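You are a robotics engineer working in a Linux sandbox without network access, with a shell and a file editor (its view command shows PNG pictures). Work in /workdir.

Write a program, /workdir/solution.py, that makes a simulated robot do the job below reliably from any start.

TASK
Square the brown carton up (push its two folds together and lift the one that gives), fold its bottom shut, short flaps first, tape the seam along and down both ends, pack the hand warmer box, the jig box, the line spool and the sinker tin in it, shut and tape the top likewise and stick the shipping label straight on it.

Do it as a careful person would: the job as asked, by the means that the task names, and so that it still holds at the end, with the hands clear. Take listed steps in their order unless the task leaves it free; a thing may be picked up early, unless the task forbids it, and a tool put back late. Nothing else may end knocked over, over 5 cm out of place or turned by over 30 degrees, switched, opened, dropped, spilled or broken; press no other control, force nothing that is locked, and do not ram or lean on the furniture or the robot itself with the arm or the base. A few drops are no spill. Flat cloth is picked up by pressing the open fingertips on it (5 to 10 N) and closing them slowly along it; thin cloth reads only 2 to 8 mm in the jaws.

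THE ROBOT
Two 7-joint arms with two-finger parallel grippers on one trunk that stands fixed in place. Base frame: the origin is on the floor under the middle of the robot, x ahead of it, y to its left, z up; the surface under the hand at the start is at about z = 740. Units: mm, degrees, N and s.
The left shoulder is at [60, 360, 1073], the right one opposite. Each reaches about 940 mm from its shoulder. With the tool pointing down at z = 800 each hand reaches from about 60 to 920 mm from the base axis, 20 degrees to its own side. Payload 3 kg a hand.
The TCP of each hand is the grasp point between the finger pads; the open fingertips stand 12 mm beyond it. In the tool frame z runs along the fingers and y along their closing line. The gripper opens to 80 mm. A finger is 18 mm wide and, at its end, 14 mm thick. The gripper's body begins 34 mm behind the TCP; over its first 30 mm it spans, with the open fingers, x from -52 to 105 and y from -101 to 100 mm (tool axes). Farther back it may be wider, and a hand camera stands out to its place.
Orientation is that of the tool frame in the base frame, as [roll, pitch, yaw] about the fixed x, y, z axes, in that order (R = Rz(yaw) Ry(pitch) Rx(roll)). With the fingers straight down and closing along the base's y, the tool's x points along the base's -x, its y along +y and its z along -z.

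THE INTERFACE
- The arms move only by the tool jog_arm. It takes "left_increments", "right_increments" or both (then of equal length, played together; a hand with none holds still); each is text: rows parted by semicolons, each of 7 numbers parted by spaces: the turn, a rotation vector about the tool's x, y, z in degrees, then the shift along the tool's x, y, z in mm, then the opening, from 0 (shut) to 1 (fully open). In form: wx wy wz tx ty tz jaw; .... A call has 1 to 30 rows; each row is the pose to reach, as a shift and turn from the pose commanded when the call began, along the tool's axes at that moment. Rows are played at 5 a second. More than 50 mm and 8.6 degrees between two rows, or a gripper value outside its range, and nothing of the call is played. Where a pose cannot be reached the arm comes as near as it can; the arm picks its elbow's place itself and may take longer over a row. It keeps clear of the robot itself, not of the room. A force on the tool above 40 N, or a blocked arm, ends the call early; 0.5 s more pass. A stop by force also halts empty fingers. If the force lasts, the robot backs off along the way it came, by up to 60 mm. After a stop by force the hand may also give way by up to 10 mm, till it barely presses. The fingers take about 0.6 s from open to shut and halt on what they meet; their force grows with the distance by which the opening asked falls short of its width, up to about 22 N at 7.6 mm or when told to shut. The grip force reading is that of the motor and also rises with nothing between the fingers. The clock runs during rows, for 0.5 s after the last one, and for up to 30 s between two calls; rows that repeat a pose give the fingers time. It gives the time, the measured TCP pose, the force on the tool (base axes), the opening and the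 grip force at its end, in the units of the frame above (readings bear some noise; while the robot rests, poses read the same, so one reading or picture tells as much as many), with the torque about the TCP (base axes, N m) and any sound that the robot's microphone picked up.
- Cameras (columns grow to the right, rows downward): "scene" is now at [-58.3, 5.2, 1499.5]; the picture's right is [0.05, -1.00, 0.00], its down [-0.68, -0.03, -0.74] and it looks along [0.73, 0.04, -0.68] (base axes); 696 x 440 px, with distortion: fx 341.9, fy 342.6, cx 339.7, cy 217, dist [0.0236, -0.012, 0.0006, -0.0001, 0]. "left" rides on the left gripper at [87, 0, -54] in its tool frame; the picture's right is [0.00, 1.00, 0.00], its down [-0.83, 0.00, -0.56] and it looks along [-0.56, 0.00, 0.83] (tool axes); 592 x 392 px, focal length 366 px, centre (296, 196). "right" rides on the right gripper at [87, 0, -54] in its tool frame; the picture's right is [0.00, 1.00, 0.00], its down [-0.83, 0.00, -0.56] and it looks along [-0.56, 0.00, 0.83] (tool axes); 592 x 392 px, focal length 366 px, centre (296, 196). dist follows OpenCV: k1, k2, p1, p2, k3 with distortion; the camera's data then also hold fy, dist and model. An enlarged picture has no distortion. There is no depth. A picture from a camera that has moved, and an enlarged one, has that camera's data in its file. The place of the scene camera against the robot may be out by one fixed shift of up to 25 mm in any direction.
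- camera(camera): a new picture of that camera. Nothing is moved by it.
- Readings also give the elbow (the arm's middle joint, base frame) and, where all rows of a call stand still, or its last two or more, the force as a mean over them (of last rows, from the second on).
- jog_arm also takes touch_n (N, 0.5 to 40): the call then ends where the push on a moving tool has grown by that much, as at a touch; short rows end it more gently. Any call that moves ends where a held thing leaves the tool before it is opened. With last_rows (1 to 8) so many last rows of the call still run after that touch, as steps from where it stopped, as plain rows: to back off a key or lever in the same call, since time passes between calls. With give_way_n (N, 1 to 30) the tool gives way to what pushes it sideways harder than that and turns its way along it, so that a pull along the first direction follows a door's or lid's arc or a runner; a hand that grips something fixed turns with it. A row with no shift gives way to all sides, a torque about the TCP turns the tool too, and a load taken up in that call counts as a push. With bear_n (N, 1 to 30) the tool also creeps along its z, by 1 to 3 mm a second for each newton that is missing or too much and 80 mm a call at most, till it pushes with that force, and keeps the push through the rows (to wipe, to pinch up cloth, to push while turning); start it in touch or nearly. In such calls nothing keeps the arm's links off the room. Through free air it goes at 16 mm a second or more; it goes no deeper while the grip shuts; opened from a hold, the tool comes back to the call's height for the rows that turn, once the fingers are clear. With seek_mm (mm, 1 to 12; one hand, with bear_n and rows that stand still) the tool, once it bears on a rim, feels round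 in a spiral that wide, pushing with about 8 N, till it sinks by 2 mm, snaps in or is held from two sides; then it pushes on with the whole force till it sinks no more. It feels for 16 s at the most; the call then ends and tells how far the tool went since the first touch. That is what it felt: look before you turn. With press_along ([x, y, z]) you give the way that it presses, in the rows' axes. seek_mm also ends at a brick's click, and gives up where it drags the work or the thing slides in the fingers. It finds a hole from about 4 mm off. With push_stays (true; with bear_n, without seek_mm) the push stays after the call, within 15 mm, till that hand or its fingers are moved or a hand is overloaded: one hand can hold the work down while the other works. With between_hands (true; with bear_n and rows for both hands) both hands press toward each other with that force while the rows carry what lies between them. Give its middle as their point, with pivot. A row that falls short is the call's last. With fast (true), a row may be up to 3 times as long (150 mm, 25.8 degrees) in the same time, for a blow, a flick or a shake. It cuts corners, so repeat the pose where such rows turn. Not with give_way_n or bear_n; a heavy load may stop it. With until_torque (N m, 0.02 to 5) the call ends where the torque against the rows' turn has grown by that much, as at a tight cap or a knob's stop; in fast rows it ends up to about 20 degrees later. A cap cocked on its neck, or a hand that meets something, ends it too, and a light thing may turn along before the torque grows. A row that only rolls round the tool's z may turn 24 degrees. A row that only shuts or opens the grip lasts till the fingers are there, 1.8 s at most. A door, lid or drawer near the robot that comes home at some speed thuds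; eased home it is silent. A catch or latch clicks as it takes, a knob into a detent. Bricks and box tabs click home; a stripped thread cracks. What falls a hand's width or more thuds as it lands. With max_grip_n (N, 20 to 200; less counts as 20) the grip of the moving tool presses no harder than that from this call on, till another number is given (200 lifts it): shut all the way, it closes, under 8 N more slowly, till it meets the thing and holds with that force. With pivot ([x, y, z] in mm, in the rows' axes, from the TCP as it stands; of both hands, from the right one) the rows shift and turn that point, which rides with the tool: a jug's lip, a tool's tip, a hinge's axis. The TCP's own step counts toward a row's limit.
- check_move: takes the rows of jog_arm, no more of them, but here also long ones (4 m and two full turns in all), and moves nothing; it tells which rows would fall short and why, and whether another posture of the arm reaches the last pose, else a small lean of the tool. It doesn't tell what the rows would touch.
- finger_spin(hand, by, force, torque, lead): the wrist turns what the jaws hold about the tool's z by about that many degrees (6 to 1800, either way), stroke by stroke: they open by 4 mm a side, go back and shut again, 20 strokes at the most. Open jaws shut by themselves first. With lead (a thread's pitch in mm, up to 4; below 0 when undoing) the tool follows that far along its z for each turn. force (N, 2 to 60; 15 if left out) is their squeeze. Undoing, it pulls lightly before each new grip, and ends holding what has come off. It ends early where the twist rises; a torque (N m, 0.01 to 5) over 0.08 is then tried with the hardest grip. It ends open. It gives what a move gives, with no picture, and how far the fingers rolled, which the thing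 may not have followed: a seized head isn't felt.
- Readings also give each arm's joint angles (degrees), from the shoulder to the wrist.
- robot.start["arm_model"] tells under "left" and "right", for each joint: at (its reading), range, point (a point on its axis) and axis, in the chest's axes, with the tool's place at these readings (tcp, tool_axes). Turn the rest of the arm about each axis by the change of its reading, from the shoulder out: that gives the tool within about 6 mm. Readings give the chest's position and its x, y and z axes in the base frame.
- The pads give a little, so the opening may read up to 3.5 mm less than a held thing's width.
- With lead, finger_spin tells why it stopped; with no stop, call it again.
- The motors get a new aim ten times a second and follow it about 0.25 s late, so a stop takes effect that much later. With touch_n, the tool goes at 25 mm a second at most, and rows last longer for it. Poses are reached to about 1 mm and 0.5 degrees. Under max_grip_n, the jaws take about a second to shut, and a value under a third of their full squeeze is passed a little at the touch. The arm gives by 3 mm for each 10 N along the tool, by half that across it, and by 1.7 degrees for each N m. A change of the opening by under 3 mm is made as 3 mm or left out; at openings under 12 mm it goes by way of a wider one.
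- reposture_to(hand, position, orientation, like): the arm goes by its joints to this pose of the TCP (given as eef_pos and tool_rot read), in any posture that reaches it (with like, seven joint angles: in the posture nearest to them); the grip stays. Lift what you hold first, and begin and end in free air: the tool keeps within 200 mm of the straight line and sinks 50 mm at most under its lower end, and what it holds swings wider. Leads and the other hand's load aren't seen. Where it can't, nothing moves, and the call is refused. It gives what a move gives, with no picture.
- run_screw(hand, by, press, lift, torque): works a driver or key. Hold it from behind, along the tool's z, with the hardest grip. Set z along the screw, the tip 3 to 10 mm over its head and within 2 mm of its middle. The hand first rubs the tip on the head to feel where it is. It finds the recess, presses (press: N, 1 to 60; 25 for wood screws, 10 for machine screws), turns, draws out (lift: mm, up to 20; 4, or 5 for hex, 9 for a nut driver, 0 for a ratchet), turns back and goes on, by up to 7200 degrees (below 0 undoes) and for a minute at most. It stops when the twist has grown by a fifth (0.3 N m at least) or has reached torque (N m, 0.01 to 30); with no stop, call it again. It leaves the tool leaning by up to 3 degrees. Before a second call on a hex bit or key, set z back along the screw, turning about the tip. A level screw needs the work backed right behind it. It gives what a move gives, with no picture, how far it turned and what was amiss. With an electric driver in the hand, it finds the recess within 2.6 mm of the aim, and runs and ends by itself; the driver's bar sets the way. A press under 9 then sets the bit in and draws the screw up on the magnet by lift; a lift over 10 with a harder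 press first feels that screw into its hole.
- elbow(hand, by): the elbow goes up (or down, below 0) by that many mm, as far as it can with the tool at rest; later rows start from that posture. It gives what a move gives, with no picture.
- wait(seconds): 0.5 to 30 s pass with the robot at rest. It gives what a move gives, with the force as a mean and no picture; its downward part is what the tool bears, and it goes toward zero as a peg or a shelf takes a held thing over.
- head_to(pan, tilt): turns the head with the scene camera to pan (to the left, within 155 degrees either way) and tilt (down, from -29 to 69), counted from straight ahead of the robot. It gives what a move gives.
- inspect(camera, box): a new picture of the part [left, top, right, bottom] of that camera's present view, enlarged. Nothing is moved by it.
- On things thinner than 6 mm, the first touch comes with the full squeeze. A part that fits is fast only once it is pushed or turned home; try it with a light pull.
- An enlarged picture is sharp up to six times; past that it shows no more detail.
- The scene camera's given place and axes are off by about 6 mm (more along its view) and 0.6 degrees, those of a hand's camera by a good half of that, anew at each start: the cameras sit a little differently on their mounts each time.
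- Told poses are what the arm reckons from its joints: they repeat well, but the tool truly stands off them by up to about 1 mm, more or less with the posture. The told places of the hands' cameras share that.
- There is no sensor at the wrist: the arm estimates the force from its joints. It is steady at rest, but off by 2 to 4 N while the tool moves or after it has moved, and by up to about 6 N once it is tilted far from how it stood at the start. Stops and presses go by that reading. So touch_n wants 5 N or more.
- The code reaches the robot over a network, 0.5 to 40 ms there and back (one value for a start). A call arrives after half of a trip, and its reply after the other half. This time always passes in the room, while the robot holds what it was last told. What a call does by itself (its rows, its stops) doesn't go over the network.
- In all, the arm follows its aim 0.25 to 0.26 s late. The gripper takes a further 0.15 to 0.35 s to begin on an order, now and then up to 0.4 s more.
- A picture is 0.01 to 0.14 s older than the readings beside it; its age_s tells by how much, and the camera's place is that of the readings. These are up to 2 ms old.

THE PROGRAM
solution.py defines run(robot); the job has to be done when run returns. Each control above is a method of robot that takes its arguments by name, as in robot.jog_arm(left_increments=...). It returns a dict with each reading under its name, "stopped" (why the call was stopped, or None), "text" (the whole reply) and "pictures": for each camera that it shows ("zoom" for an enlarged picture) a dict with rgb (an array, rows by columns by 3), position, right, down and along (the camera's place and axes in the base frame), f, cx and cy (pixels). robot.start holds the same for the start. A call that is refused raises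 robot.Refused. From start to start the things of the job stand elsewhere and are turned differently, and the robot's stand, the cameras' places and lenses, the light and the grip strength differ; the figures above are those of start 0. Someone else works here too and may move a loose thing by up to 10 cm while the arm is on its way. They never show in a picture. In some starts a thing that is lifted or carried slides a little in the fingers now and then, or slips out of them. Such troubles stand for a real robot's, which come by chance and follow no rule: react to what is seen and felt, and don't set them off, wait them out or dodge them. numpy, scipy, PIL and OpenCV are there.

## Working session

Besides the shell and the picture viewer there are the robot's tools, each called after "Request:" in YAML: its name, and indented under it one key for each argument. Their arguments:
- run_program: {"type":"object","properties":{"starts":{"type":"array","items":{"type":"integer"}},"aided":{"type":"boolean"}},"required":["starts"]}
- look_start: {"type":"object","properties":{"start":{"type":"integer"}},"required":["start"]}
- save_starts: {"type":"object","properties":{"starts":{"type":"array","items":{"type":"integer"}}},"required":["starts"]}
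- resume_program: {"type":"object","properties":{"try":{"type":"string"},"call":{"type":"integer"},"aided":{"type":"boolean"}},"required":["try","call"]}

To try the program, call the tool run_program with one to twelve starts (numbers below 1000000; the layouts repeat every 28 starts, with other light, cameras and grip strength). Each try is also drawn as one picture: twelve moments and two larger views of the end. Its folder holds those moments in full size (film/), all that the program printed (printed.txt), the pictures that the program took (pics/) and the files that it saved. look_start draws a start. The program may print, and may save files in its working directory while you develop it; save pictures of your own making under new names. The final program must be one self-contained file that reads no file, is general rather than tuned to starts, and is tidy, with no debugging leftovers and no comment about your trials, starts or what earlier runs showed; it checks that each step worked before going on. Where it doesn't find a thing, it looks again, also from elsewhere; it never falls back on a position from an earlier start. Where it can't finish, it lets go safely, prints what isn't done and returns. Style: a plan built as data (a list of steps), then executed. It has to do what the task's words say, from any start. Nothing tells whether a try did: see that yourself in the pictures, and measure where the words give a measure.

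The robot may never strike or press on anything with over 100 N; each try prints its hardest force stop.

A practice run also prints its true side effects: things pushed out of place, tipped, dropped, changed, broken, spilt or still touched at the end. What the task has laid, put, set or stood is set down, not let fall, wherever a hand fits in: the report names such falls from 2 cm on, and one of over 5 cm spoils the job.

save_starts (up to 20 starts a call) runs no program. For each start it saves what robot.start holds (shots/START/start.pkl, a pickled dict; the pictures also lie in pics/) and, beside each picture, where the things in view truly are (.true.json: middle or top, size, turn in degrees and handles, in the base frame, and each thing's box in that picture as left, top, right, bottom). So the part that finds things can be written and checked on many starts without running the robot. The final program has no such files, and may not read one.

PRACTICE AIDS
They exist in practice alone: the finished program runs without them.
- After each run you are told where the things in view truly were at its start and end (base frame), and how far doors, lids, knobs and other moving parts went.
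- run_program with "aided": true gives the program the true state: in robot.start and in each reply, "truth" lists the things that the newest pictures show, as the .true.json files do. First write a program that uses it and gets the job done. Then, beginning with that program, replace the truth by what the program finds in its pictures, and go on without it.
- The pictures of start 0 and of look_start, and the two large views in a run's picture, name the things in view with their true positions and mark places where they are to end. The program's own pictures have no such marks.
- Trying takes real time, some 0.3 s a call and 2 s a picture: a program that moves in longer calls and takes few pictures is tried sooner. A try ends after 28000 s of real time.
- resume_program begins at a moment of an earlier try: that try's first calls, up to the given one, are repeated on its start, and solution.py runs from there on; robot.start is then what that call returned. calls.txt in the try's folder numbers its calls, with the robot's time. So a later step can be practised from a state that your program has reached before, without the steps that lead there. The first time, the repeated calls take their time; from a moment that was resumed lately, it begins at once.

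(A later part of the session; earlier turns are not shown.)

```bash
cd /workdir; cat src/a_core.py
```

```text
"""Square up, tape, pack, shut and label a carton with a two-armed robot.

Units are mm, degrees and N, in the robot's base frame. The job is the list PLAN at the end.
"""
import contextlib
import copy
import itertools
import math
from typing import NamedTuple

import cv2
import numpy as np
from scipy.optimize import least_squares, minimize
from scipy.spatial.transform import Rotation

# ---------------------------------------------------------------- geometry

X, Y, Z = np.eye(3)
HANDS = ("left", "right")
TABLE = 740.0


class Trouble(Exception):
    """A step did not go as it should."""


def vec(*values):
    return np.array(values, float)


def unit(v):
    return np.asarray(v, float) / np.linalg.norm(v)


def sind(angle):
    return math.sin(math.radians(angle))


def cosd(angle):
    return math.cos(math.radians(angle))


def wrap(angle, period=360.0):
    return (angle + period / 2) % period - period / 2


def heading(angle):
    return vec(cosd(angle), sind(angle), 0)


def bearing(v):
    return math.degrees(math.atan2(v[1], v[0]))


def rot(axis, angle):
    return Rotation.from_rotvec(unit(axis) * math.radians(angle)).as_matrix()


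def rots(axis, radians):
    return Rotation.from_rotvec(np.outer(radians, axis)).as_matrix()


def angle_between(first, second):
    return math.degrees(Rotation.from_matrix(first.T @ second).magnitude())


def frame(z, x=None, y=None):
    """Axes with the given z and with x (or y) as near as can be to the given one."""
    z = unit(z)
    x = unit(np.cross(y, z) if x is None else x - z * (x @ z))
    return np.column_stack([x, np.cross(z, x), z])


DOWN = frame(-Z, y=Y)


class Pose(NamedTuple):
    """A tool pose; a jaw of None keeps the opening."""
    p: np.ndarray
    R: np.ndarray
    jaw: float = None

    def moved(self, shift):
        return self._replace(p=self.p + shift)

    def raised(self, height):
        return self.moved(Z * height)

    def backed(self, distance):
        return self.moved(-self.R[:, 2] * distance)

    def opened(self, jaw):
        return self._replace(jaw=jaw)


class Box(NamedTuple):
    centre: np.ndarray
    R: np.ndarray
    half: np.ndarray

    def distance(self, points):
        beyond = np.abs((points - self.centre) @ self.R) - self.half
        return np.linalg.norm(np.maximum(beyond, 0), axis=-1)

    def corners(self):
        signs = np.array(list(itertools.product((-1, 1), repeat=3)))
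        return self.centre + (signs * self.half) @ self.R.T


def box_round(points, R):
    low, high = (points @ R).min(0), (points @ R).max(0)
    return Box(R @ (low + high) / 2, R, (high - low) / 2)


def standing_box(xy, yaw, length, width, height):
    return Box(vec(xy[0], xy[1], TABLE + height / 2), rot(Z, yaw), vec(length, width, height) / 2)


CAMERA = Pose(vec(87, 0, -54), frame(vec(-0.562, 0, 0.827), x=Y))


def look_pose(target, yaw, distance=400.0, slant=15.0):
    """The hand's pose from which its camera looks at a point."""
    axes = frame(heading(yaw) * sind(slant) - Z * cosd(slant), x=heading(yaw + 90))
    R = axes @ CAMERA.R.T
    return Pose(target - axes[:, 2] * distance - R @ CAMERA.p, R)


def between(start, end, step, turn):
    """Poses from start (left out) to end, at most step and turn apart."""
    spin = Rotation.from_matrix(start.R.T @ end.R).as_rotvec()
    count = max(1, math.ceil(np.linalg.norm(end.p - start.p) / step),
                math.ceil(math.degrees(np.linalg.norm(spin)) / turn))
    jaw = start.jaw if end.jaw is None else end.jaw
    return [Pose(start.p + (end.p - start.p) * k,
                 start.R @ Rotation.from_rotvec(spin * k).as_matrix(), jaw)
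            for k in np.arange(1, count + 1) / count]


# ---------------------------------------------------------------- the arms as a model

LIMITS = np.array([[-164, 164], [-99, 99], [-164, 164], [6, 174],
                   [-164, 164], [-33, 179], [-209, 119]], float)


def rod(start, end, radius):
    """A row of balls (x, y, z, radius)."""
    count = int(math.dist(start, end) / radius) + 2
    return np.column_stack([np.linspace(start, end, count), np.full(count, radius)])


LINK_BALLS = [
    rod((0, 0, 120), (0, 0, 316), 65),
    np.vstack([rod((0, -50, 0), (0, 50, 0), 62), rod((-82.5, 0, 60), (-82.5, 0, 270), 56)]),
    np.vstack([rod((0, 0, -110), (0, 0, 0), 62), rod((0, -40, 0), (0, 40, 0), 52)]),
    np.vstack([rod((0, 0, 0), (-88, 0, 0), 52), rod((-88, 0, -35), (-88, 0, 55), 48)])]
LINK_COUNT = sum(map(len, LINK_BALLS))


def hand_balls(jaw):
    side = 40 * jaw + 7
    return np.vstack([
        rod((0, -80, -55), (0, 80, -55), 23), rod((0, -75, -85), (0, 75, -85), 26),
        rod((30, 0, -70), (88, 0, -64), 19), rod((-36, 0, -58), (-36, 0, -70), 18),
        rod((0, side, -30), (0, side, 3), 10), rod((0, -side, -30), (0, -side, 3), 10)])


def placed(balls, p, R):
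    return np.column_stack([p + balls[:, :3] @ R.T, balls[:, 3]])


class Arm:
    """Kinematics of one arm; joint angles come in rows of seven."""

    def __init__(self, hand):
        self.side = 1 if hand == "right" else -1
        self.signs = vec(self.side, 1, self.side, 1, self.side, 1, self.side)
        self.shoulder = vec(60, -360 * self.side, 1073)

    def chain(self, joints):
        """Frames of the upper arm, the forearm, the two wrist links and the tool."""
        q = np.radians(np.atleast_2d(joints)) * self.signs
        shoulder = np.tile(self.shoulder, (len(q), 1))
        upper = rots(Z, q[:, 0]) @ rots(Y, q[:, 1]) @ rots(Z, q[:, 2])
        elbow = shoulder + upper @ vec(82.5, 0, 316)
        fore = upper @ rots(Y, q[:, 3])
        wrist = elbow + fore @ vec(-82.5, 0, 384)
        rolled = fore @ rots(Z, q[:, 4])
        bent = rolled @ rots(Y, q[:, 5])
        return [(shoulder, upper), (elbow, fore), (wrist, rolled), (wrist, bent),
                (wrist + bent @ vec(-88, 0, 207), bent @ rots(Z, q[:, 6]))]

    def tool(self, joints):
        p, R = self.chain(joints)[-1]
        return Pose(p[0], R[0])

    def balls(self, joints, tool_balls):
        """Centres (postures x balls x 3) and radii of balls that cover the arm."""
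        parts = LINK_BALLS + [tool_balls]
        centres = [p[:, None] + part[:, :3] @ R.transpose(0, 2, 1)
                   for (p, R), part in zip(self.chain(joints), parts)]
        return np.concatenate(centres, 1), np.concatenate([part[:, 3] for part in parts])

    def ease(self, joints):
        """Degrees left to a joint limit, a stretched arm, a straight wrist or a low elbow."""
        q = np.atleast_2d(joints)
        (shoulder, _), (elbow, _), (wrist, _) = self.chain(q)[:3]
        reach = np.linalg.norm(wrist - shoulder, axis=1)
        along = (wrist - shoulder) / reach[:, None]
        out, up = elbow - shoulder, Z - along * along[:, 2:]
        swivel = np.degrees(np.arctan2((np.cross(up, out) * along).sum(1), (up * out).sum(1)))
        swivel *= self.side
        return np.min([np.minimum(q - LIMITS[:, 0], LIMITS[:, 1] - q).min(1), q[:, 3] - 30,
                       (718 - reach) * 0.5, q[:, 5] * 1.3 + 2, (95 - swivel) * 0.6, (swivel + 65) * 0.6], axis=0)

    def postures(self, pose, step=3):
        """All the joint angles that reach a pose, in steps of the last joint."""
        q7 = np.radians(np.arange(*LIMITS[6], step)) * self.side
        bent = pose.R @ rots(Z, -q7)
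        reach = pose.p - bent @ vec(-88, 0, 207) - self.shoulder
        a, b = math.hypot(82.5, 316), math.hypot(82.5, 384)
        with np.errstate(invalid="ignore"):
            q4 = np.arccos(((reach ** 2).sum(1) - a * a - b * b) / (2 * a * b))
            q4 += math.atan2(82.5, 316) + math.atan2(82.5, 384)
            across = 82.5 * np.cos(q4) - 316 * np.sin(q4) - 82.5
            ahead = 82.5 * np.sin(q4) + 316 * np.cos(q4) + 384
            seen = np.einsum("nji,nj->ni", bent, reach)
            q5 = np.arcsin(-seen[:, 1] / across)
        keep = np.tile(np.flatnonzero(np.isfinite(q5)), 2)
        if not len(keep):
            return np.zeros((0, 7))
        q5 = np.where(np.arange(len(keep)) < len(keep) / 2, q5[keep], np.pi - q5[keep])
        q4, q7, seen = q4[keep], q7[keep], seen[keep]
        q6 = np.arctan2(across[keep] * np.cos(q5), ahead[keep]) - np.arctan2(seen[:, 0], seen[:, 2])
        upper = bent[keep] @ rots(Y, -q6) @ rots(Z, -q5) @ rots(Y, -q4)
        q1 = np.arctan2(upper[:, 1, 2], upper[:, 0, 2])
        q2 = np.arccos(np.clip(upper[:, 2, 2], -1, 1))
        q3 = np.arctan2(upper[:, 2, 1], -upper[:, 2, 0])
        back = np.abs(q1) > np.pi / 2
        q = np.degrees([q1 + np.pi * back, np.where(back, -q2, q2), q3 + np.pi * back, q4, q5, q6])
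        q = np.column_stack([wrap(q.T), np.degrees(q7)]) * self.signs
        return q[self.ease(q) > 0]

    def follow(self, joints, poses):
        """Tracks (postures x poses x 7) of least joint motion through poses, and their misses."""
        q = np.array(np.atleast_2d(joints), float)
        tracks, miss = [q], np.zeros(len(q))
        for start, end in zip(poses, poses[1:]):
            for pose in between(start, end, 20, 5) + [end]:
                (shoulder, upper), (elbow, fore), (wrist, rolled), (_, bent), (p, R) = self.chain(q)
                turn = np.radians(q[:, 0]) * self.side
                axes = np.stack([np.tile(Z, (len(q), 1)),
                                 np.column_stack([-np.sin(turn), np.cos(turn), 0 * turn]),
                                 upper[:, :, 2], fore[:, :, 1], fore[:, :, 2], rolled[:, :, 1],
                                 bent[:, :, 2]], 1) * self.signs[:, None]
                levers = p[:, None] - np.stack([shoulder] * 3 + [elbow, wrist, wrist, p], 1)
                jac = np.concatenate([np.cross(axes, levers) / 300, axes], 2)
                spin = Rotation.from_matrix(pose.R @ R.transpose(0, 2, 1)).as_rotvec()
                error = np.concatenate([(pose.p - p) / 300, spin], 1)
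                normal = jac.transpose(0, 2, 1) @ jac + 1e-3 * np.eye(6)
                q = q + np.degrees(jac @ np.linalg.solve(normal, error[..., None]))[..., 0]
            miss = np.maximum(miss, np.abs(error).max(1) * 300)
            tracks.append(q)
        return np.stack(tracks, 1), miss


ARMS = {hand: Arm(hand) for hand in HANDS}
ROOM = [Box(vec(-90, 0, 1000), np.eye(3), vec(130, 150, 620)),
        Box(vec(1400, 0, 1200), np.eye(3), vec(270, 2000, 800)),
        Box(vec(900, 1030, 500), np.eye(3), vec(500, 500, 450)),
        Box(vec(900, -1500, 500), np.eye(3), vec(500, 500, 450))]


def other(hand):
    return HANDS[hand == "left"]


def clearances(centres, radii, boxes):
    """Gaps (... x obstacles) from sets of balls to the table and to each box."""
    gaps = [centres[..., 2] - TABLE] + [box.distance(centres) for box in boxes]
    return np.stack([(gap - radii).min(-1) for gap in gaps], -1)


def gap_to(balls, boxes):
    return min(((box.distance(balls[:, :3]) - balls[:, 3]).min() for box in boxes), default=math.inf)


def ball_gap(first, first_radii, second, second_radii):
    squares = ((first ** 2).sum(-1)[..., None] + (second ** 2).sum(-1)[..., None, :]
               - 2 * first @ np.swapaxes(second, -1, -2))
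    return (np.sqrt(np.maximum(squares, 0)) - first_radii[:, None] - second_radii).min((-1, -2))


def joint_line(start, end, step=3.0):
    return np.linspace(start, end, int(np.abs(end - start).max() / step) + 2)


def search_path(start, goal, free, rng):
    """A list of postures joined by free lines in joint space, or None."""
    trees = [([start], [None]), ([goal], [None])]

    def grow(tree, target, reach):
        nodes, parents = tree
        near = int(np.linalg.norm(np.array(nodes) - target, axis=1).argmin())
        way = target - nodes[near]
        node = nodes[near] + way * min(1, reach / max(np.abs(way).max(), 1e-9))
        if not free(nodes[near], node):
            return False
        nodes.append(node)
        parents.append(near)
        return True

    def branch(tree):
        index, way = len(tree[0]) - 1, []
        while index is not None:
            way.append(tree[0][index])
            index = tree[1][index]
        return way

    for attempt in range(1500):
        grown, joined = trees[attempt % 2], trees[1 - attempt % 2]
        target = start + (goal - start) * rng.random() + rng.normal(0, 15 + attempt / 25, 7)
        target = np.clip(target, LIMITS[:, 0] + 8, LIMITS[:, 1] - 8)
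        if grow(grown, target, 40) and grow(joined, grown[0][-1], 400):
            way = branch(trees[0])[::-1] + branch(trees[1])[1:]
            break
    else:
        return None
    short = [start]
    while len(way) > 1:
        way = way[next(k for k in range(len(way) - 1, 0, -1) if k == 1 or free(way[0], way[k])):]
        short.append(way[0])
    return short


# ---------------------------------------------------------------- moving the robot

class Mover:
    """Plays poses on the robot, and plans postures and free paths among known obstacles."""

    def __init__(self, robot):
        self.robot = robot
        self.last = robot.start
        self.heard = []
        self.obstacles = {}
        self.load = dict.fromkeys(HANDS)
        self.aim = {hand: self.measured(hand).opened(min(1.0, self.gap(hand) / 80)) for hand in HANDS}
        self.rng = np.random.default_rng(0)

    def measured(self, hand):
        R = Rotation.from_euler("xyz", self.last[hand + "_tool_rot"], degrees=True).as_matrix()
        return Pose(vec(*self.last[hand + "_eef_pos"]), R)

    def joints(self, hand):
        return vec(*self.last[hand + "_joint angles"])

    def force(self, hand):
        return vec(*self.last[hand + "_contact_force"])

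    def gap(self, hand):
        return self.last[hand + "_finger_gap"]

    def note(self, reply):
        self.last = reply
        self.heard += [line for line in reply["text"].split("\n") if line.startswith("heard")]

    def settle(self, hands):
        for hand in hands:
            self.aim[hand] = self.measured(hand).opened(self.aim[hand].jaw)

    def wait(self, seconds):
        self.note(self.robot.wait(seconds=seconds))

    def move(self, step=45, turn=8, touch=None, **ways):
        """Moves hands through their poses, in step with each other; True if a touch ended it."""
        rows = {hand: [] for hand in ways}
        reached = {hand: self.aim[hand] for hand in ways}
        for poses in zip(*ways.values()):
            legs = {hand: between(reached[hand], pose, step, turn) for hand, pose in zip(ways, poses)}
            count = max(map(len, legs.values()))
            for hand, leg in legs.items():
                rows[hand] += leg + leg[-1:] * (count - len(leg))
                reached[hand] = leg[-1]
        for first in range(0, len(rows[next(iter(ways))]), 30):
            if self.play({hand: way[first:first + 30] for hand, way in rows.items()}, touch):
                return True
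        return False

    def play(self, rows, touch):
        request = {} if touch is None else {"touch_n": touch}
        for hand, way in rows.items():
            p, R, _ = self.aim[hand]
            numbers = [[*Rotation.from_matrix(R.T @ row.R).as_rotvec(degrees=True),
                        *R.T @ (row.p - p), row.jaw] for row in way]
            request[hand + "_increments"] = "; ".join(
                " ".join("%.3f" % number for number in row) for row in numbers)
        self.note(self.robot.jog_arm(**request))
        for hand, way in rows.items():
            self.aim[hand] = way[-1]
        stopped = self.last["stopped"]
        if stopped and "as much as was asked" in stopped:
            self.settle(rows)
            return True
        if stopped:
            self.settle(HANDS if "limit" in stopped else rows)
            raise Trouble(stopped.split("(the")[0])
        for hand in rows:
            slack = 8 + 0.6 * np.linalg.norm(self.force(hand))
            measured = self.measured(hand)
            if (np.linalg.norm(measured.p - self.aim[hand].p) > slack
                    or angle_between(measured.R, self.aim[hand].R) > 6):
                self.settle([hand])
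                raise Trouble("the %s hand fell short of its pose" % hand)
        return False

    def shift(self, hand, by, **options):
        return self.move(**{hand: [self.aim[hand].moved(by)]}, **options)

    def grip(self, **jaws):
        """Sets openings and gives the fingers their time."""
        if any(self.aim[hand].jaw != jaw for hand, jaw in jaws.items()):
            self.move(**{hand: [self.aim[hand].opened(jaw)] * 4 for hand, jaw in jaws.items()})

    def boxes(self, ignore=()):
        return ROOM + [box for name, boxes in self.obstacles.items() if name not in ignore
                       for box in boxes]

    def tool_balls(self, hand, jaw=None):
        balls = hand_balls(self.aim[hand].jaw if jaw is None else jaw)
        return balls if self.load[hand] is None else np.vstack([balls, self.load[hand]])

    def body(self, hand, joints=None):
        joints = self.joints(hand) if joints is None else joints
        return ARMS[hand].balls(joints, self.tool_balls(hand))

    def tracks(self, hand, poses, keep=8):
        """The best few joint tracks through poses, as (worth, margin, track)."""
        arm = ARMS[hand]
        starts = arm.postures(poses[0])
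        if not len(starts):
            return []
        tracks, miss = arm.follow(starts, poses)
        flat = tracks.reshape(-1, 7)
        centres, radii = arm.balls(flat, hand_balls(0))
        room = clearances(centres[:, :LINK_COUNT], radii[:LINK_COUNT], self.boxes()).min(-1)
        margin = np.minimum(arm.ease(flat), room - 5).reshape(len(starts), -1).min(1)
        margin -= np.maximum(miss - 3, 0) * 5
        worth = (np.minimum(margin, 22) + 0.15 * margin
                 - 0.025 * np.abs(starts - self.joints(hand)).max(1))
        return [(worth[k], margin[k], tracks[k]) for k in np.argsort(-worth)[:keep]]

    def choose(self, **ways):
        """Margin and first postures for hands that are to pass through their poses together."""
        options = {hand: self.tracks(hand, poses, 14) for hand, poses in ways.items()}
        bodies = {hand: [self.body(hand, track) for _, _, track in found]
                  for hand, found in options.items()}
        best = (-math.inf, -math.inf, None)
        for picks in itertools.product(*(range(len(found)) for found in options.values())):
            chosen = {hand: options[hand][k] for hand, k in zip(ways, picks)}
            worth = sum(option[0] for option in chosen.values())
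            margin = min(option[1] for option in chosen.values())
            if len(ways) == 2:
                (first, first_radii), (second, second_radii) = (
                    bodies[hand][k] for hand, k in zip(ways, picks))
                links = slice(LINK_COUNT)
                apart = min(ball_gap(first[:, links], first_radii[links], second, second_radii).min(),
                            ball_gap(first, first_radii, second[:, links], second_radii[links]).min())
                apart -= 35
                worth, margin = worth + min(apart, 25), min(margin, apart)
            if worth > best[0]:
                best = (worth, margin, {hand: option[2][0] for hand, option in chosen.items()})
        return best[1:]

    def path(self, hand, goal):
        """A short free path to a posture, or None."""
        start, boxes = self.joints(hand), self.boxes()
        others, other_radii = self.body(other(hand))

        def gaps(joints):
            centres, radii = self.body(hand, joints)
            apart = ball_gap(centres, radii, others[0], other_radii) - 30
            ahead = centres[:, LINK_COUNT:, 0].min(1) - 150
            return np.column_stack([clearances(centres, radii, boxes), apart, ahead])

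        ends = gaps([start, goal])
        need = np.minimum(ends, 45) - 3

        def free(first, second):
            line = joint_line(first, second)
            away = np.stack([np.abs(line - end).max(1) for end in (start, goal)])
            allowed = np.minimum(need[:, None] + 0.7 * np.maximum(away - 6, 0)[..., None], 42)
            return bool((gaps(line) >= allowed.min(0)).all())

        def length(way):
            joints = np.vstack([joint_line(a, b) for a, b in zip(way, way[1:])])
            tool = ARMS[hand].chain(joints)[-1][0]
            return 10 * len(joints) + np.linalg.norm(np.diff(tool, axis=0), axis=1).sum()

        if ends[1, -2] < -12:
            return None
        if free(start, goal):
            return [start, goal]
        ways = [search_path(start, goal, free, self.rng) for _ in range(4)]
        return min((way for way in ways if way), key=length, default=None)

    def travel(self, hand, goal):
        """Takes an arm to a posture through free air; False if there is no way."""
        for _ in range(3):
            way = self.path(hand, goal)
            if way is None:
                return False
            try:
                for first, second in zip(way, way[1:]):
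                    for joints in joint_line(first, second, 50)[1:]:
                        self.reposture(hand, joints)
                return True
            except self.robot.Refused:
                continue
        return False

    def reposture(self, hand, joints):
        pose = ARMS[hand].tool(joints)
        self.note(self.robot.reposture_to(
            hand=hand, position=pose.p.tolist(), like=joints.tolist(),
            orientation=Rotation.from_matrix(pose.R).as_euler("xyz", degrees=True).tolist()))
        self.aim[hand] = pose.opened(self.aim[hand].jaw)
        if self.last["stopped"]:
            self.settle([hand])
            raise Trouble(self.last["stopped"].split("(the")[0])

    def park(self, *hands):
        """Takes arms out to their own sides, clear of the head's view, their cameras on the work."""
        for hand in hands + hands[:-1]:
            pose = look_pose(vec(620, -40, 820), 70 * ARMS[hand].side, 680, 54)
            if np.linalg.norm(self.aim[hand].p - pose.p) > 5:
                self.travel(hand, self.choose(**{hand: [pose]})[1][hand])

    def begin(self, **ways):
        """Brings hands to their first poses, in postures from which the others can be reached."""
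        margin, postures = self.choose(**ways)
        if margin < -8:
            raise Trouble("the poses are out of reach")
        self.grip(**{hand: poses[0].jaw for hand, poses in ways.items() if poses[0].jaw is not None})
        for hand, goal in postures.items():
            if not self.travel(hand, goal):
                self.park(other(hand))
                if not self.travel(hand, goal):
                    raise Trouble("there is no free way for the %s hand" % hand)
        for hand, poses in ways.items():
            if np.linalg.norm(self.aim[hand].p - poses[0].p) > 1:
                if not self.travel(hand, postures[hand]):
                    raise Trouble("there is no free way for the %s hand" % hand)

    def perform(self, script, ready=False):
        """Plays a script: a list of dicts, each the arguments of a move, or a wait."""
        if not ready:
            self.begin(**outline(script))
            script = script[1:]
        for line in script:
            if "wait" in line:
                self.wait(line["wait"])
            else:
                self.move(**line)


def outline(script):
    """A few poses of each hand that stand for a script; its first line holds the first poses."""
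    ways = {hand: list(poses) for hand, poses in script[0].items()}
    for line in script[1:]:
        count = max(len(line.get(hand, ())) for hand in HANDS)
        for k in sorted({round(k) for k in np.linspace(0, count - 1, 2 + count // 4)} if count else ()):
            for hand, way in ways.items():
                way.append(line[hand][k] if hand in line else way[-1])
    return ways


def sweep(script):
    """The balls that the hands pass through in a script."""
    return np.vstack([placed(hand_balls(pose.jaw), pose.p, pose.R)
                      for line in script for hand in HANDS for pose in line.get(hand, ())])


def footprint(box):
    """Low balls that cover the ground under a box."""
    spans = [np.linspace(-half, half, int(half / 12) + 2) for half in box.half[:2] - 10]
    points = box.centre + np.array(list(itertools.product(*spans, [0]))) @ box.R.T
    return np.column_stack([points[:, :2], np.tile((TABLE + 15, 14), (len(points), 1))])
```

```bash
cd /workdir; cat src/b_things.py
```

```text
# ---------------------------------------------------------------- the things and their sizes

HALF_LENGTH, HALF_WIDTH = 103.5, 78.5
LONG_CREASE, SHORT_CREASE, FLAP = 51.0, 47.0, 76.0
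LYING, INVERTED, UPRIGHT = TABLE + 78.5, TABLE + 126.0, TABLE + 52.0
LABEL_HEIGHT, LABEL_LENGTH, LABEL_WIDTH = TABLE + 75.0, 114.0, 76.0
LABEL_FREE, LABEL_OFFSET = 98.0, 30.0


class Spot(NamedTuple):
    """Where a thing is: its middle and its turn about the vertical."""
    p: np.ndarray
    yaw: float

    @property
    def along(self):
        return heading(self.yaw)

    @property
    def across(self):
        return heading(self.yaw - 90)

    def at(self, along=0.0, across=0.0, up=0.0):
        return self.p + self.along * along + self.across * across + Z * up

    def level(self, z):
        return self._replace(p=vec(self.p[0], self.p[1], z))

    def toward(self, end, share):
        return Spot(self.p + (end.p - self.p) * share, self.yaw + (end.yaw - self.yaw) * share)


class Item(NamedTuple):
    length: float
    width: float
    height: float
    round: bool
    colour: str
    row: int


# The items are packed in two rows, each of a box and a round thing.
ITEMS = {"hand warmer box": Item(80, 52, 34, False, "orange", 0),
         "jig box": Item(85, 50, 26, False, "green", 1),
         "line spool": Item(54, 54, 24, True, "yellow", 0),
         "sinker tin": Item(49, 49, 28, True, "red", 1)}
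GRIP_DEPTH = 12.0

# The tape gun's frame: x from the handle to the roller, z along the roller's axis.
ROLLER, ROLLER_RADIUS = vec(141.5, -50.5, 0), 12.0
GUN_GRASP = Pose(vec(-48, -18, 8), frame(vec(sind(32), 0, -cosd(32)), y=-Y))
GUN_BALLS = np.vstack([rod((-140, -18, 0), (-20, -18, 0), 19), rod((100, -28, 0), ROLLER, 22),
                       [(37 + 28 * cosd(a), 7.5 + 28 * sind(a), 0, 30) for a in range(0, 360, 45)]])


def gun_boxes(gun):
    parts = [(-87, -18, 0, 134, 24, 46), (120, -35, 0, 68, 56, 58)]
    parts += [(37, 7.5, turn, 102, 44, 58) for turn in (0, 45, 90, 135)]
    return [standing_box(gun.at(x, -y), gun.yaw + turn, *size) for x, y, turn, *size in parts]


def feeder_boxes(feeder):
    return [standing_box(feeder.p, feeder.yaw, 118, 120, 75)]


def label_boxes(label):
    return [standing_box(label.p, label.yaw, LABEL_LENGTH, LABEL_WIDTH, 76)]


def item_boxes(item, spot):
    if item.round:
        return [standing_box(spot.p, yaw, item.length * 0.92, item.width * 0.4, item.height)
                for yaw in (0, 45, 90, 135)]
    return [standing_box(spot.p, spot.yaw, item.length, item.width, item.height)]


def flat_box(flat):
    return standing_box(flat.at(-75), flat.yaw, 354, 254, 12)


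def lying_box(carton):
    return standing_box(carton.p, carton.yaw, 207, 254, 157)


def carton_box(carton, flaps=FLAP, spread=0.0):
    height = carton.p[2] + LONG_CREASE + flaps - TABLE
    return standing_box(carton.p, carton.yaw, 207 + 2 * spread, 157 + 2 * spread, height)


# ---------------------------------------------------------------- scripts of poses

def together(pairs, **options):
    left, right = zip(*pairs)
    return dict(left=list(left), right=list(right), **options)


def fold_block(flat, offset, lean, back=0.0, up=0.0):
    """The left fingertips on the table against the flat carton's left fold."""
    R = frame(-Z * cosd(lean) - flat.along * sind(lean), x=flat.along)
    tip = flat.at(102 + back, offset, 4 + up + 18 * (sind(lean) - sind(12)))
    return Pose(tip - R @ vec(-9, 0, 12), R, 0.75)


def fold_lift(flat, offset, angle, back=0.0, up=0.0):
    """The right hand's outer pad on the right fold, as that swings up about its crease."""
    R = frame(-Z * cosd(10) + flat.along * sind(10), y=flat.along)
    lower = np.interp(angle, [15, 30, 55, 75, 90], [0, 4, 7, 12, 14])
    tip = flat.at(-100 - 150 * cosd(angle) - back, offset, 9.2 + 150 * sind(angle) - lower + up)
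    return Pose(tip - R @ vec(0, -40, 12), R, 1.0)


def approach_folds(flat, offset, first):
    def both(up):
        return fold_block(flat, offset, 12, 8, up), fold_lift(flat, offset, first, 10, up)
    return [together([both(110)]), together([both(15)]), together([both(0)], step=6),
            dict(left=[fold_block(flat, offset, 12)], step=4)]


def raise_fold(flat, pushed, offset, first):
    """Swings the walls past square and holds them, so that they stay square when let go."""
    def both(angle):
        lean = np.interp(angle, [30, 70], [12, 25])
        return (fold_block(flat, offset, lean, max(0, angle - 78) * 1.3, max(0, angle - 95) * 3),
                lift(angle))

    def lift(angle, **options):
        return fold_lift(pushed, offset, angle, **options)
    return [together([both(a) for a in np.linspace(first, first + 12, 9)]),
            together([both(a) for a in np.linspace(first + 12, 105, 17)[1:]]),
            dict(left=[fold_block(flat, offset, 25, 130, 200)]),
            dict(right=[lift(a) for a in np.linspace(105, 138, 6)]), dict(wait=25),
            dict(right=[lift(a) for a in np.linspace(138, 80, 10)] + [lift(80, back=10, up=70)])]


def squaring_script(flat, offset, first):
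    flat = flat.level(TABLE)
    return approach_folds(flat, offset, first) + raise_fold(flat, flat, offset, first)


def squaring_room(flat, offset, first):
    """Balls for the room that the hands and the carton take while it is squared up."""
    wall = [rod(*(flat.at(100 + reach, across, reach) for across in (-120, 120)), 10) for reach in range(0, 106, 15)]
    return np.vstack([sweep(squaring_script(flat, offset, first)), footprint(flat_box(flat)), *wall])


def drag_script(start, end):
    """Presses on the flat carton and draws it over the table."""
    def on(flat, up):
        return Pose(flat.level(TABLE).at(-75, 0, 20 + up), rot(Z, flat.yaw - 90) @ DOWN, 1.0)
    return [dict(right=[on(start, 100)]), dict(right=[on(start, 16)], step=25), dict(right=[on(start, -3)], step=3),
            dict(right=[on(end, -3)], step=10), dict(right=[on(end, 20)], step=10), dict(right=[on(end, 100)])]


def stand_script(start, end):
    """Pinches the upper long flap of the lying carton and stands it with that end up."""
    def held(share, up, jaw=0.0):
        carton, pitch = start.toward(end, share), 90 * share
        out = -carton.across * cosd(pitch) + Z * sind(pitch)
        side = carton.across * sind(pitch) + Z * cosd(pitch)
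        R = frame(-out * cosd(23) - carton.along * sind(23), x=-carton.along)
        crease = carton.p + side * 76.75 + out * LONG_CREASE + Z * up
        sag = rot(carton.along, 3 * share)
        return Pose(crease + sag @ out * 60, sag @ R, jaw)
    near = held(0, 0, 0.5)
    swing = [held(s, 40 + 30 * math.sin(math.pi * s)) for s in np.linspace(0, 1, 16)]
    return [dict(right=[near.moved(Z * 20 - start.across * 55)]),
            dict(right=[near.moved(-start.across * 40), near], step=15),
            dict(right=[held(0, 0)] * 4), dict(right=[held(0, 40)], step=8), dict(right=swing),
            dict(right=[held(1, 12)], step=10), dict(right=[held(1, -1)], step=3),
            dict(right=[held(1, -1, 0.4)] * 4), dict(right=[held(1, 70, 0.4)])]


def tumble_script(start, end):
    """Takes the inverted carton between the fingertips of both hands and lays it on its side."""
    def both(share, half, up=0.0):
        carton = start.toward(end, share)._replace(yaw=start.toward(end, min(1, 2 * share)).yaw)
        roll = rot(carton.along, 90 * share)
        middle = carton.p + roll @ (Z * 15 - carton.across * 35) + Z * up
        lean = roll @ (carton.across * sind(65) - Z * cosd(65))
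        poses = []
        for push, tilt in ((-carton.along, 2), (carton.along, 11)):
            R = frame(push * cosd(tilt) + lean * sind(tilt), x=-lean)
            poses.append(Pose(middle - push * half - R @ vec(9, 0, 12), R, 0.4))
        return poses
    swing = [both(s, 98, 15 + 50 * math.sin(math.pi * s)) for s in np.linspace(0, 1, 16)]
    return [together([both(0, 145, 40)]), together([both(0, 130)]), together([both(0, 110)], step=8),
            together([both(0, 98)], step=3), together([both(0, 98, 15)], step=8), together(swing),
            together([both(1, 98)], step=4), together([both(1, 115)], step=5),
            together([both(1, 145, 30), both(1, 150, 130)])]


def on_flap(crease, inward, angle, radius, R, gap):
    """Open jaws with the inner finger on the outside of a flap; angles count inward."""
    edge = inward * sind(angle) + Z * cosd(angle)
    normal = Z * sind(angle) - inward * cosd(angle)
    inner = R[:, 1] * np.sign(R[:, 1] @ inward)
    reach = np.interp(angle, [-40, -10], [16, 0])
    lowest = min((R @ vec(x, 0, 12 - reach) + inner * y) @ normal for x in (-9, 9) for y in (40, 54))
    tip = R[:, 2] * (12 - reach) + inner * (40 + 14 * np.clip(0.5 - 2.5 * (inner @ normal), 0, 1))
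    radius = np.interp(angle, [-25, 0], [FLAP, radius])
    sideways = np.cross(edge, normal)
    return Pose(crease + edge * (radius - tip @ edge) + normal * (3.5 + gap - lowest)
                - sideways * (tip @ sideways), R, 1.0)


def short_flaps_script(carton, first=0.0):
    """Folds the short flaps well past flat and holds them, so that they spring back to flat."""
    def both(angle, gap=0.0, up=0.0):
        lean = np.interp(angle, [-40, 0, 60, 100, 145], [12, 20, 25, 22, 6])
        return [on_flap(carton.at(100 * side, 0, SHORT_CREASE + up), -carton.along * side, angle,
                        np.interp(angle, [0, 90], [44, 42]),
                        frame(-carton.along * side * sind(lean) - Z * cosd(lean), y=carton.along), gap)
                for side in (1, -1)]
    return [together([both(first, 20, 70)]),
            together([both(first, 15)] + [both(a) for a in np.arange(first - 6, 151, 6)]),
            dict(wait=20),
            together([both(a) for a in np.linspace(150, 75, 8)] + [both(75, 20, 80)])]


def leaning_apart(carton, side, lean, tilt=10.0):
    """Tool axes over a long flap; the two hands lean away from each other along the seam."""
    down = -carton.across * side * sind(tilt) - Z * cosd(tilt)
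    return frame(down * cosd(lean) - carton.along * side * sind(lean), x=carton.along * side)


def long_flaps_script(carton, first=0.0):
    """Folds the long flaps, the far one with the left hand."""
    def both(angle, gap=0.0, up=0.0):
        return [on_flap(carton.at(2 * side, 75 * side, LONG_CREASE + up), -carton.across * side, angle,
                        np.interp(angle, [0, 90], [56, 50]),
                        leaning_apart(carton, side, 30, np.interp(angle, [-52, -10], [-2, 10])), gap)
                for side in (1, -1)]
    return [together([both(first, 20, 70)]),
            together([both(first, 15)] + [both(a) for a in np.linspace(first - 6, 94, 26)]),
            dict(wait=25),
            together([both(a) for a in np.linspace(94, 45, 6)] + [both(45, 20, 70)])]


def spread_script(carton, long, most):
    """Bends a pair of flaps outward from inside, so that a hand can reach down between them."""
    def both(angle, gap=0.0, up=0.0):
        poses = []
        for side in (1, -1):
            if long:
                out, R = carton.across * side, leaning_apart(carton, side, 37)
                apart = np.interp(angle, [0, 15, 30], [4, 1, -2])
                crease = carton.at(apart * side, 75 * side, LONG_CREASE + up)
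            else:
                out, crease = carton.along * side, carton.at(100 * side, 0, SHORT_CREASE + up)
                R = frame(-Z * cosd(12) - out * sind(12), x=out)
            edge, normal = out * sind(angle) + Z * cosd(angle), Z * sind(angle) - out * cosd(angle)
            lowest = min((R @ vec(x, y, 0)) @ normal for x in (-9, 9) for y in (-14, 14))
            poses.append(Pose(crease + edge * 56 + normal * (gap - lowest) - R[:, 2] * 12, R, 0.0))
        return poses
    return [together([both(0, 10, 70)]), together([both(0, 10)], step=20),
            together([both(a) for a in np.linspace(-5, most, 16)]), dict(wait=12),
            together([both(a) for a in np.linspace(most, 20, 6)] + [both(20, 0, 90)])]


def top_press(carton, along, across, R, jaw, up=0.0):
    """The lowest corner of the fingertips at a place on the shut carton."""
    lowest = min((R @ vec(x, y, 0))[2] for x in (-9, 9) for y in (-14, 14))
    return Pose(carton.at(along, across, 53 + up - lowest) - R[:, 2] * 12, R, jaw)


def seam_hold(carton, up):
    """Open jaws across the seam, a finger on each long flap."""
    R = frame(-Z * cosd(16) - carton.along * sind(16), x=carton.along)
    return top_press(carton, 62, 0, R, 0.6, up)


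def side_hold(carton, up):
    """Shut fingers on the far long flap, beside the roller's track."""
    down = (-Z * cosd(30) - carton.along * sind(30)) * cosd(34) - carton.across * sind(34)
    return top_press(carton, 65, 57, frame(down, x=carton.across), 0.0, up)


def gun_pose(carton, grasp, along, up, lean, push=(0.0, 0.0)):
    """The hand's pose for a place of the roller's axis over the seam, pressed on by push."""
    R = frame(np.cross(Z, carton.along), x=carton.along * sind(lean) - Z * cosd(lean))
    lever = R @ (ROLLER - grasp.p)
    force = carton.along * push[0] + Z * push[1]
    give = force * 0.22 + np.cross(np.cross(lever, force), lever) * 2.97e-5
    return Pose(carton.at(along, 0, 53 + up) - lever + give, R @ grasp.R, 0.0)


END, TAIL = HALF_LENGTH + ROLLER_RADIUS, -47.0
FIRST_LEAN, SEAM_LEAN, LAST_LEAN = -5.0, 25.0, -62.0


def tape_start_script(carton, grasp):
    def gun(*place):
        return gun_pose(carton, grasp, *place)
    return [dict(left=[seam_hold(carton, 90)], right=[gun(-END - 45, TAIL + 20, FIRST_LEAN)]),
            dict(left=[seam_hold(carton, 10)], step=15), dict(left=[seam_hold(carton, -6)], step=4),
            dict(right=[gun(-END - 18, TAIL, FIRST_LEAN)], step=20),
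            dict(right=[gun(-END, TAIL, FIRST_LEAN, (6, 0))], step=4)]


def tape_run_script(carton, grasp):
    """Rolls up one end, along the seam and down the other end, then tips the blade in.

    The gun leans against the face that it rolls on, so that the wrist's give keeps the push even.
    After a line with feel, the roller shows where the face with that normal truly is."""
    def gun(*place):
        return gun_pose(carton, grasp, *place)

    def corner(side, leans, pushes):
        """Round the long flaps' ends, and round the end wall's rim, which lies a little lower."""
        poses = []
        for angle in (0, 10, 20, 30, 45, 59, 61, 75, 90)[::side]:
            out = vec(side * sind(angle), cosd(angle))
            edge = vec(side * 100, 0) if angle < 60 else vec(side * HALF_LENGTH, -6)
            lean, push = (np.interp(angle, (0, 45, 90), values) for values in (leans, pushes))
            poses.append(gun(*(edge + ROLLER_RADIUS * out), lean, -push * out))
        return poses

    def seam(start, end):
        return [gun(s, ROLLER_RADIUS, np.interp(s, [-96, -72], [FIRST_LEAN, SEAM_LEAN]),
                    (0, np.interp(s, [-96, -72], [-13, -9])))
                for s in np.linspace(start, end, round((end - start) / (4 if start < -75 else 8)) + 1)[1:]]
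    return [dict(right=[gun(-END, z, FIRST_LEAN, (6, 0)) for z in np.linspace(TAIL, -10, 8)]),
            dict(right=corner(-1, [FIRST_LEAN] * 3, (15, 9, 6)) + seam(-100, -96), feel=Z),
            dict(right=seam(-96, -72), feel=Z), dict(right=seam(-72, -40)),
            dict(left=[seam_hold(carton, 25)], step=10), dict(left=[side_hold(carton, 25)]),
            dict(left=[side_hold(carton, 8)], step=8), dict(left=[side_hold(carton, -9)], step=3),
            dict(right=seam(-40, 20), feel=Z), dict(right=seam(20, 92), feel=Z),
            dict(right=corner(1, (SEAM_LEAN, 3, -50), (9, 9, 9)) + [gun(END, -14, LAST_LEAN, (-9, 0))],
                 turn=4, feel=carton.along),
            dict(right=[gun(END, z, LAST_LEAN, (-8, 0)) for z in np.linspace(-18, TAIL + 1, 7)]),
            dict(right=[gun(END, TAIL, lean, (-4, 0)) for lean in (-52, -44, -38)], turn=2),
            dict(right=[gun(END + 35, TAIL, -45)], step=5),
            dict(left=[side_hold(carton, 30).moved(carton.across * 10),
                       side_hold(carton, 110).moved(carton.across * 25)])]


def taping_script(carton, grasp):
    return tape_start_script(carton, grasp) + tape_run_script(carton, grasp)


def slid(grasp, along, up, pitch):
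    """A hold on the gun after that has slid and tipped between the jaws."""
    return Pose(grasp.p + vec(along, 0, up), rot(Y, pitch) @ grasp.R)


def gun_load(grasp):
    return placed(GUN_BALLS, -grasp.R.T @ grasp.p, grasp.R.T)


def gun_grasp_pose(gun, grasp):
    R = rot(Z, gun.yaw)
    return Pose(gun.p + R @ grasp.p, R @ grasp.R)


def slide_script(start, end, leans):
    """Takes the standing carton by its ends and slides it over the table."""
    def both(share, half, up=0.0):
        carton, poses = start.toward(end, share), []
        for side, lean in zip((1, -1), leans):
            R = frame(-carton.along * side * sind(lean) - Z * cosd(lean), x=-Z)
            poses.append(Pose(carton.at(half * side, 0, 20 + up) - R @ vec(-9, 0, 12), R, 0.75))
        return poses
    return [together([both(0, 135, 90)]), together([both(0, 128)]), together([both(0, 112)], step=8),
            together([both(0, 100.5)], step=3), together([both(s, 100.5) for s in (0.5, 1)], step=8, turn=3),
            together([both(1, 120)], step=6), together([both(1, 130, 20), both(1, 135, 100)])]


def topple_script(hand, top, way, thickness):
    """Pushes a thing that stands on its edge, just below its top, till it tips onto its flat side."""
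    R = frame(-Z, y=way * np.sign(way[1] or 1))
    start = Pose(top - way * (thickness / 2 + 25), R, 0.0)
    end = start.moved(way * (thickness + 28))
    return [{hand: [start.raised(90)]}, {hand: [start], "step": 15}, {hand: [end], "step": 4}, {hand: [end.raised(90)]}]


def item_grasp(item, spot, turn, roll):
    """The hand over an item, closing across it, with the fingertips a little below its top."""
    R = rot(Z, spot.yaw + turn) @ rot(X, roll) @ DOWN
    return Pose(spot.at(up=item.height / 2 - GRIP_DEPTH) - R[:, 2] * 12, R, min(1.0, (item.width + 24) / 80))


def item_load(item):
    reach, z = (item.length - item.width) / 2, item.height / 2 - GRIP_DEPTH + 12
    return rod((-reach, 0, z), (reach, 0, z), item.width / 2 + 6)


def packing_pose(carton, item):
    """The hand, turned along the carton's diagonal and leaning, as it lets go of an item."""
    along, left, yaw, pitch, roll, fall = (7, 39, -62, 21, 17, 22) if item.round else (49, -15, 115, 24, -19, 25)
    place = carton._replace(yaw=carton.yaw + 180 * item.row)
    R = rot(Z, place.yaw + yaw) @ rot(X, roll) @ rot(Y, pitch) @ DOWN
    middle = place.at(along, -left, item.height / 2 + fall - 45)
    return Pose(middle - R[:, 2] * (item.height / 2 - GRIP_DEPTH + 12), R, 0.0)


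def packing_script(carton, item):
    pose = packing_pose(carton, item)
    return [dict(left=[pose.raised(150)]), dict(left=[pose.raised(40)], step=20), dict(left=[pose], step=3, touch=7)]


def label_pose(tip, ahead, tilt, side, jaw):
    """The hand with one finger over and one under the label's end; side tells where its camera is."""
    R = frame(ahead * cosd(tilt) - Z * sind(tilt), x=np.cross(Z, ahead) * side)
    return Pose(tip - R[:, 2] * 12, R, jaw)


def peel_script(label, hand, side):
    """Pinches the end of the label that stands out of the feeder and peels it off upward."""
    near = label_pose(label.at(15 - LABEL_LENGTH / 2, 0, 4), label.along, 44, side, 0.35)
    pinch = zip((5, 10, 14, 18, 22, 25, 26, 26), (0.35, 0.3, 0.2, 0.1, 0, 0, 0, 0))
    shut = near.opened(0.0)
    return [{hand: [near.backed(60).raised(50)]}, {hand: [near.backed(20)], "step": 20},
            {hand: [near], "step": 5}, {hand: [near.raised(up).opened(jaw) for up, jaw in pinch]},
            {hand: [shut.moved(label.along * 10 + Z * 60)], "step": 5},
            {hand: [shut.moved(label.along * -20 + Z * 200)], "step": 10}]


def held_label(along, aside, turn, droop=0.0):
    """The label's middle and axes in the hand's frame; its z goes toward the free end."""
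    R = rot(X, droop) @ rot(Y, turn)
    return Pose(vec(aside, 0, 12) + R[:, 2] * (LABEL_FREE - LABEL_LENGTH / 2 + along), R)


def label_laid(carton, side, hold, slope):
    """The hand with the label's free end on the carton and the label at a slope."""
    end = carton.at(-LABEL_LENGTH / 2, LABEL_OFFSET, 53)
    tip = end + (carton.along * cosd(slope) + Z * sind(slope)) * LABEL_FREE
    p, R, _ = label_pose(tip, -carton.along, 38, side, 0.0)
    held = held_label(*hold)
    return Pose(p + R @ (held_label(0, 0, 0).p - held.R.T @ held.p), R @ held.R.T, 0.0)


def dab(carton, along, up, jaw):
    R = frame(carton.along * sind(20) - Z * cosd(20), x=-carton.along)
    return top_press(carton, along, LABEL_OFFSET, R, jaw, up)


def facing(carton, hand):
    """The carton, with its long axis toward the side of a hand."""
    return carton._replace(yaw=carton.yaw + 180 * (hand == "right"))


def lay_script(carton, hand, side, hold=(0, 0, 0)):
    """Sets the label's free end down, lowers the rest, and holds it there while the fingers let go."""
    carton, helper = facing(carton, hand), other(hand)
    high, low = (label_laid(carton, side, hold, slope) for slope in (47, 20))
    return [{hand: [high.raised(60)], helper: [dab(carton, -110, 110, 0.45)]},
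            {hand: [high.raised(6)], "step": 10}, {hand: [high.raised(-2)], "step": 2},
            {hand: [label_laid(carton, side, hold, slope) for slope in np.linspace(44, 20, 9)]},
            {helper: [dab(carton, -42, 25, 0.45)], "step": 25}, {helper: [dab(carton, -42, -3, 0.45)], "step": 4},
            {hand: [low.opened(0.3)] * 4}, {hand: [low.opened(0.3).moved(carton.along * 40)], "step": 4},
            {hand: [low.opened(0.3).moved(carton.along * 140 + Z * 120)]}]


def dab_script(carton, hand):
    """The other hand presses the label on, place by place; wiping would drag the carton along."""
    carton = facing(carton, hand)
    ways = [[dab(carton, -42, 14, 0.45)]]
    for jaw, places in ((0.45, (-25, -8, 9, 26, 42, 52)), (0.0, (52, 35, 18, 0, -18, -35, -52)), (0.45, (-52,))):
        ways.append([dab(carton, places[0], 14, jaw)] * 4)
        ways.append([dab(carton, along, up, jaw) for along in places for up in (14, 4, -3, -3, -3, 14)])
    return [{other(hand): way} for way in ways + [[dab(carton, -60, 120, 0.45)]]]
```

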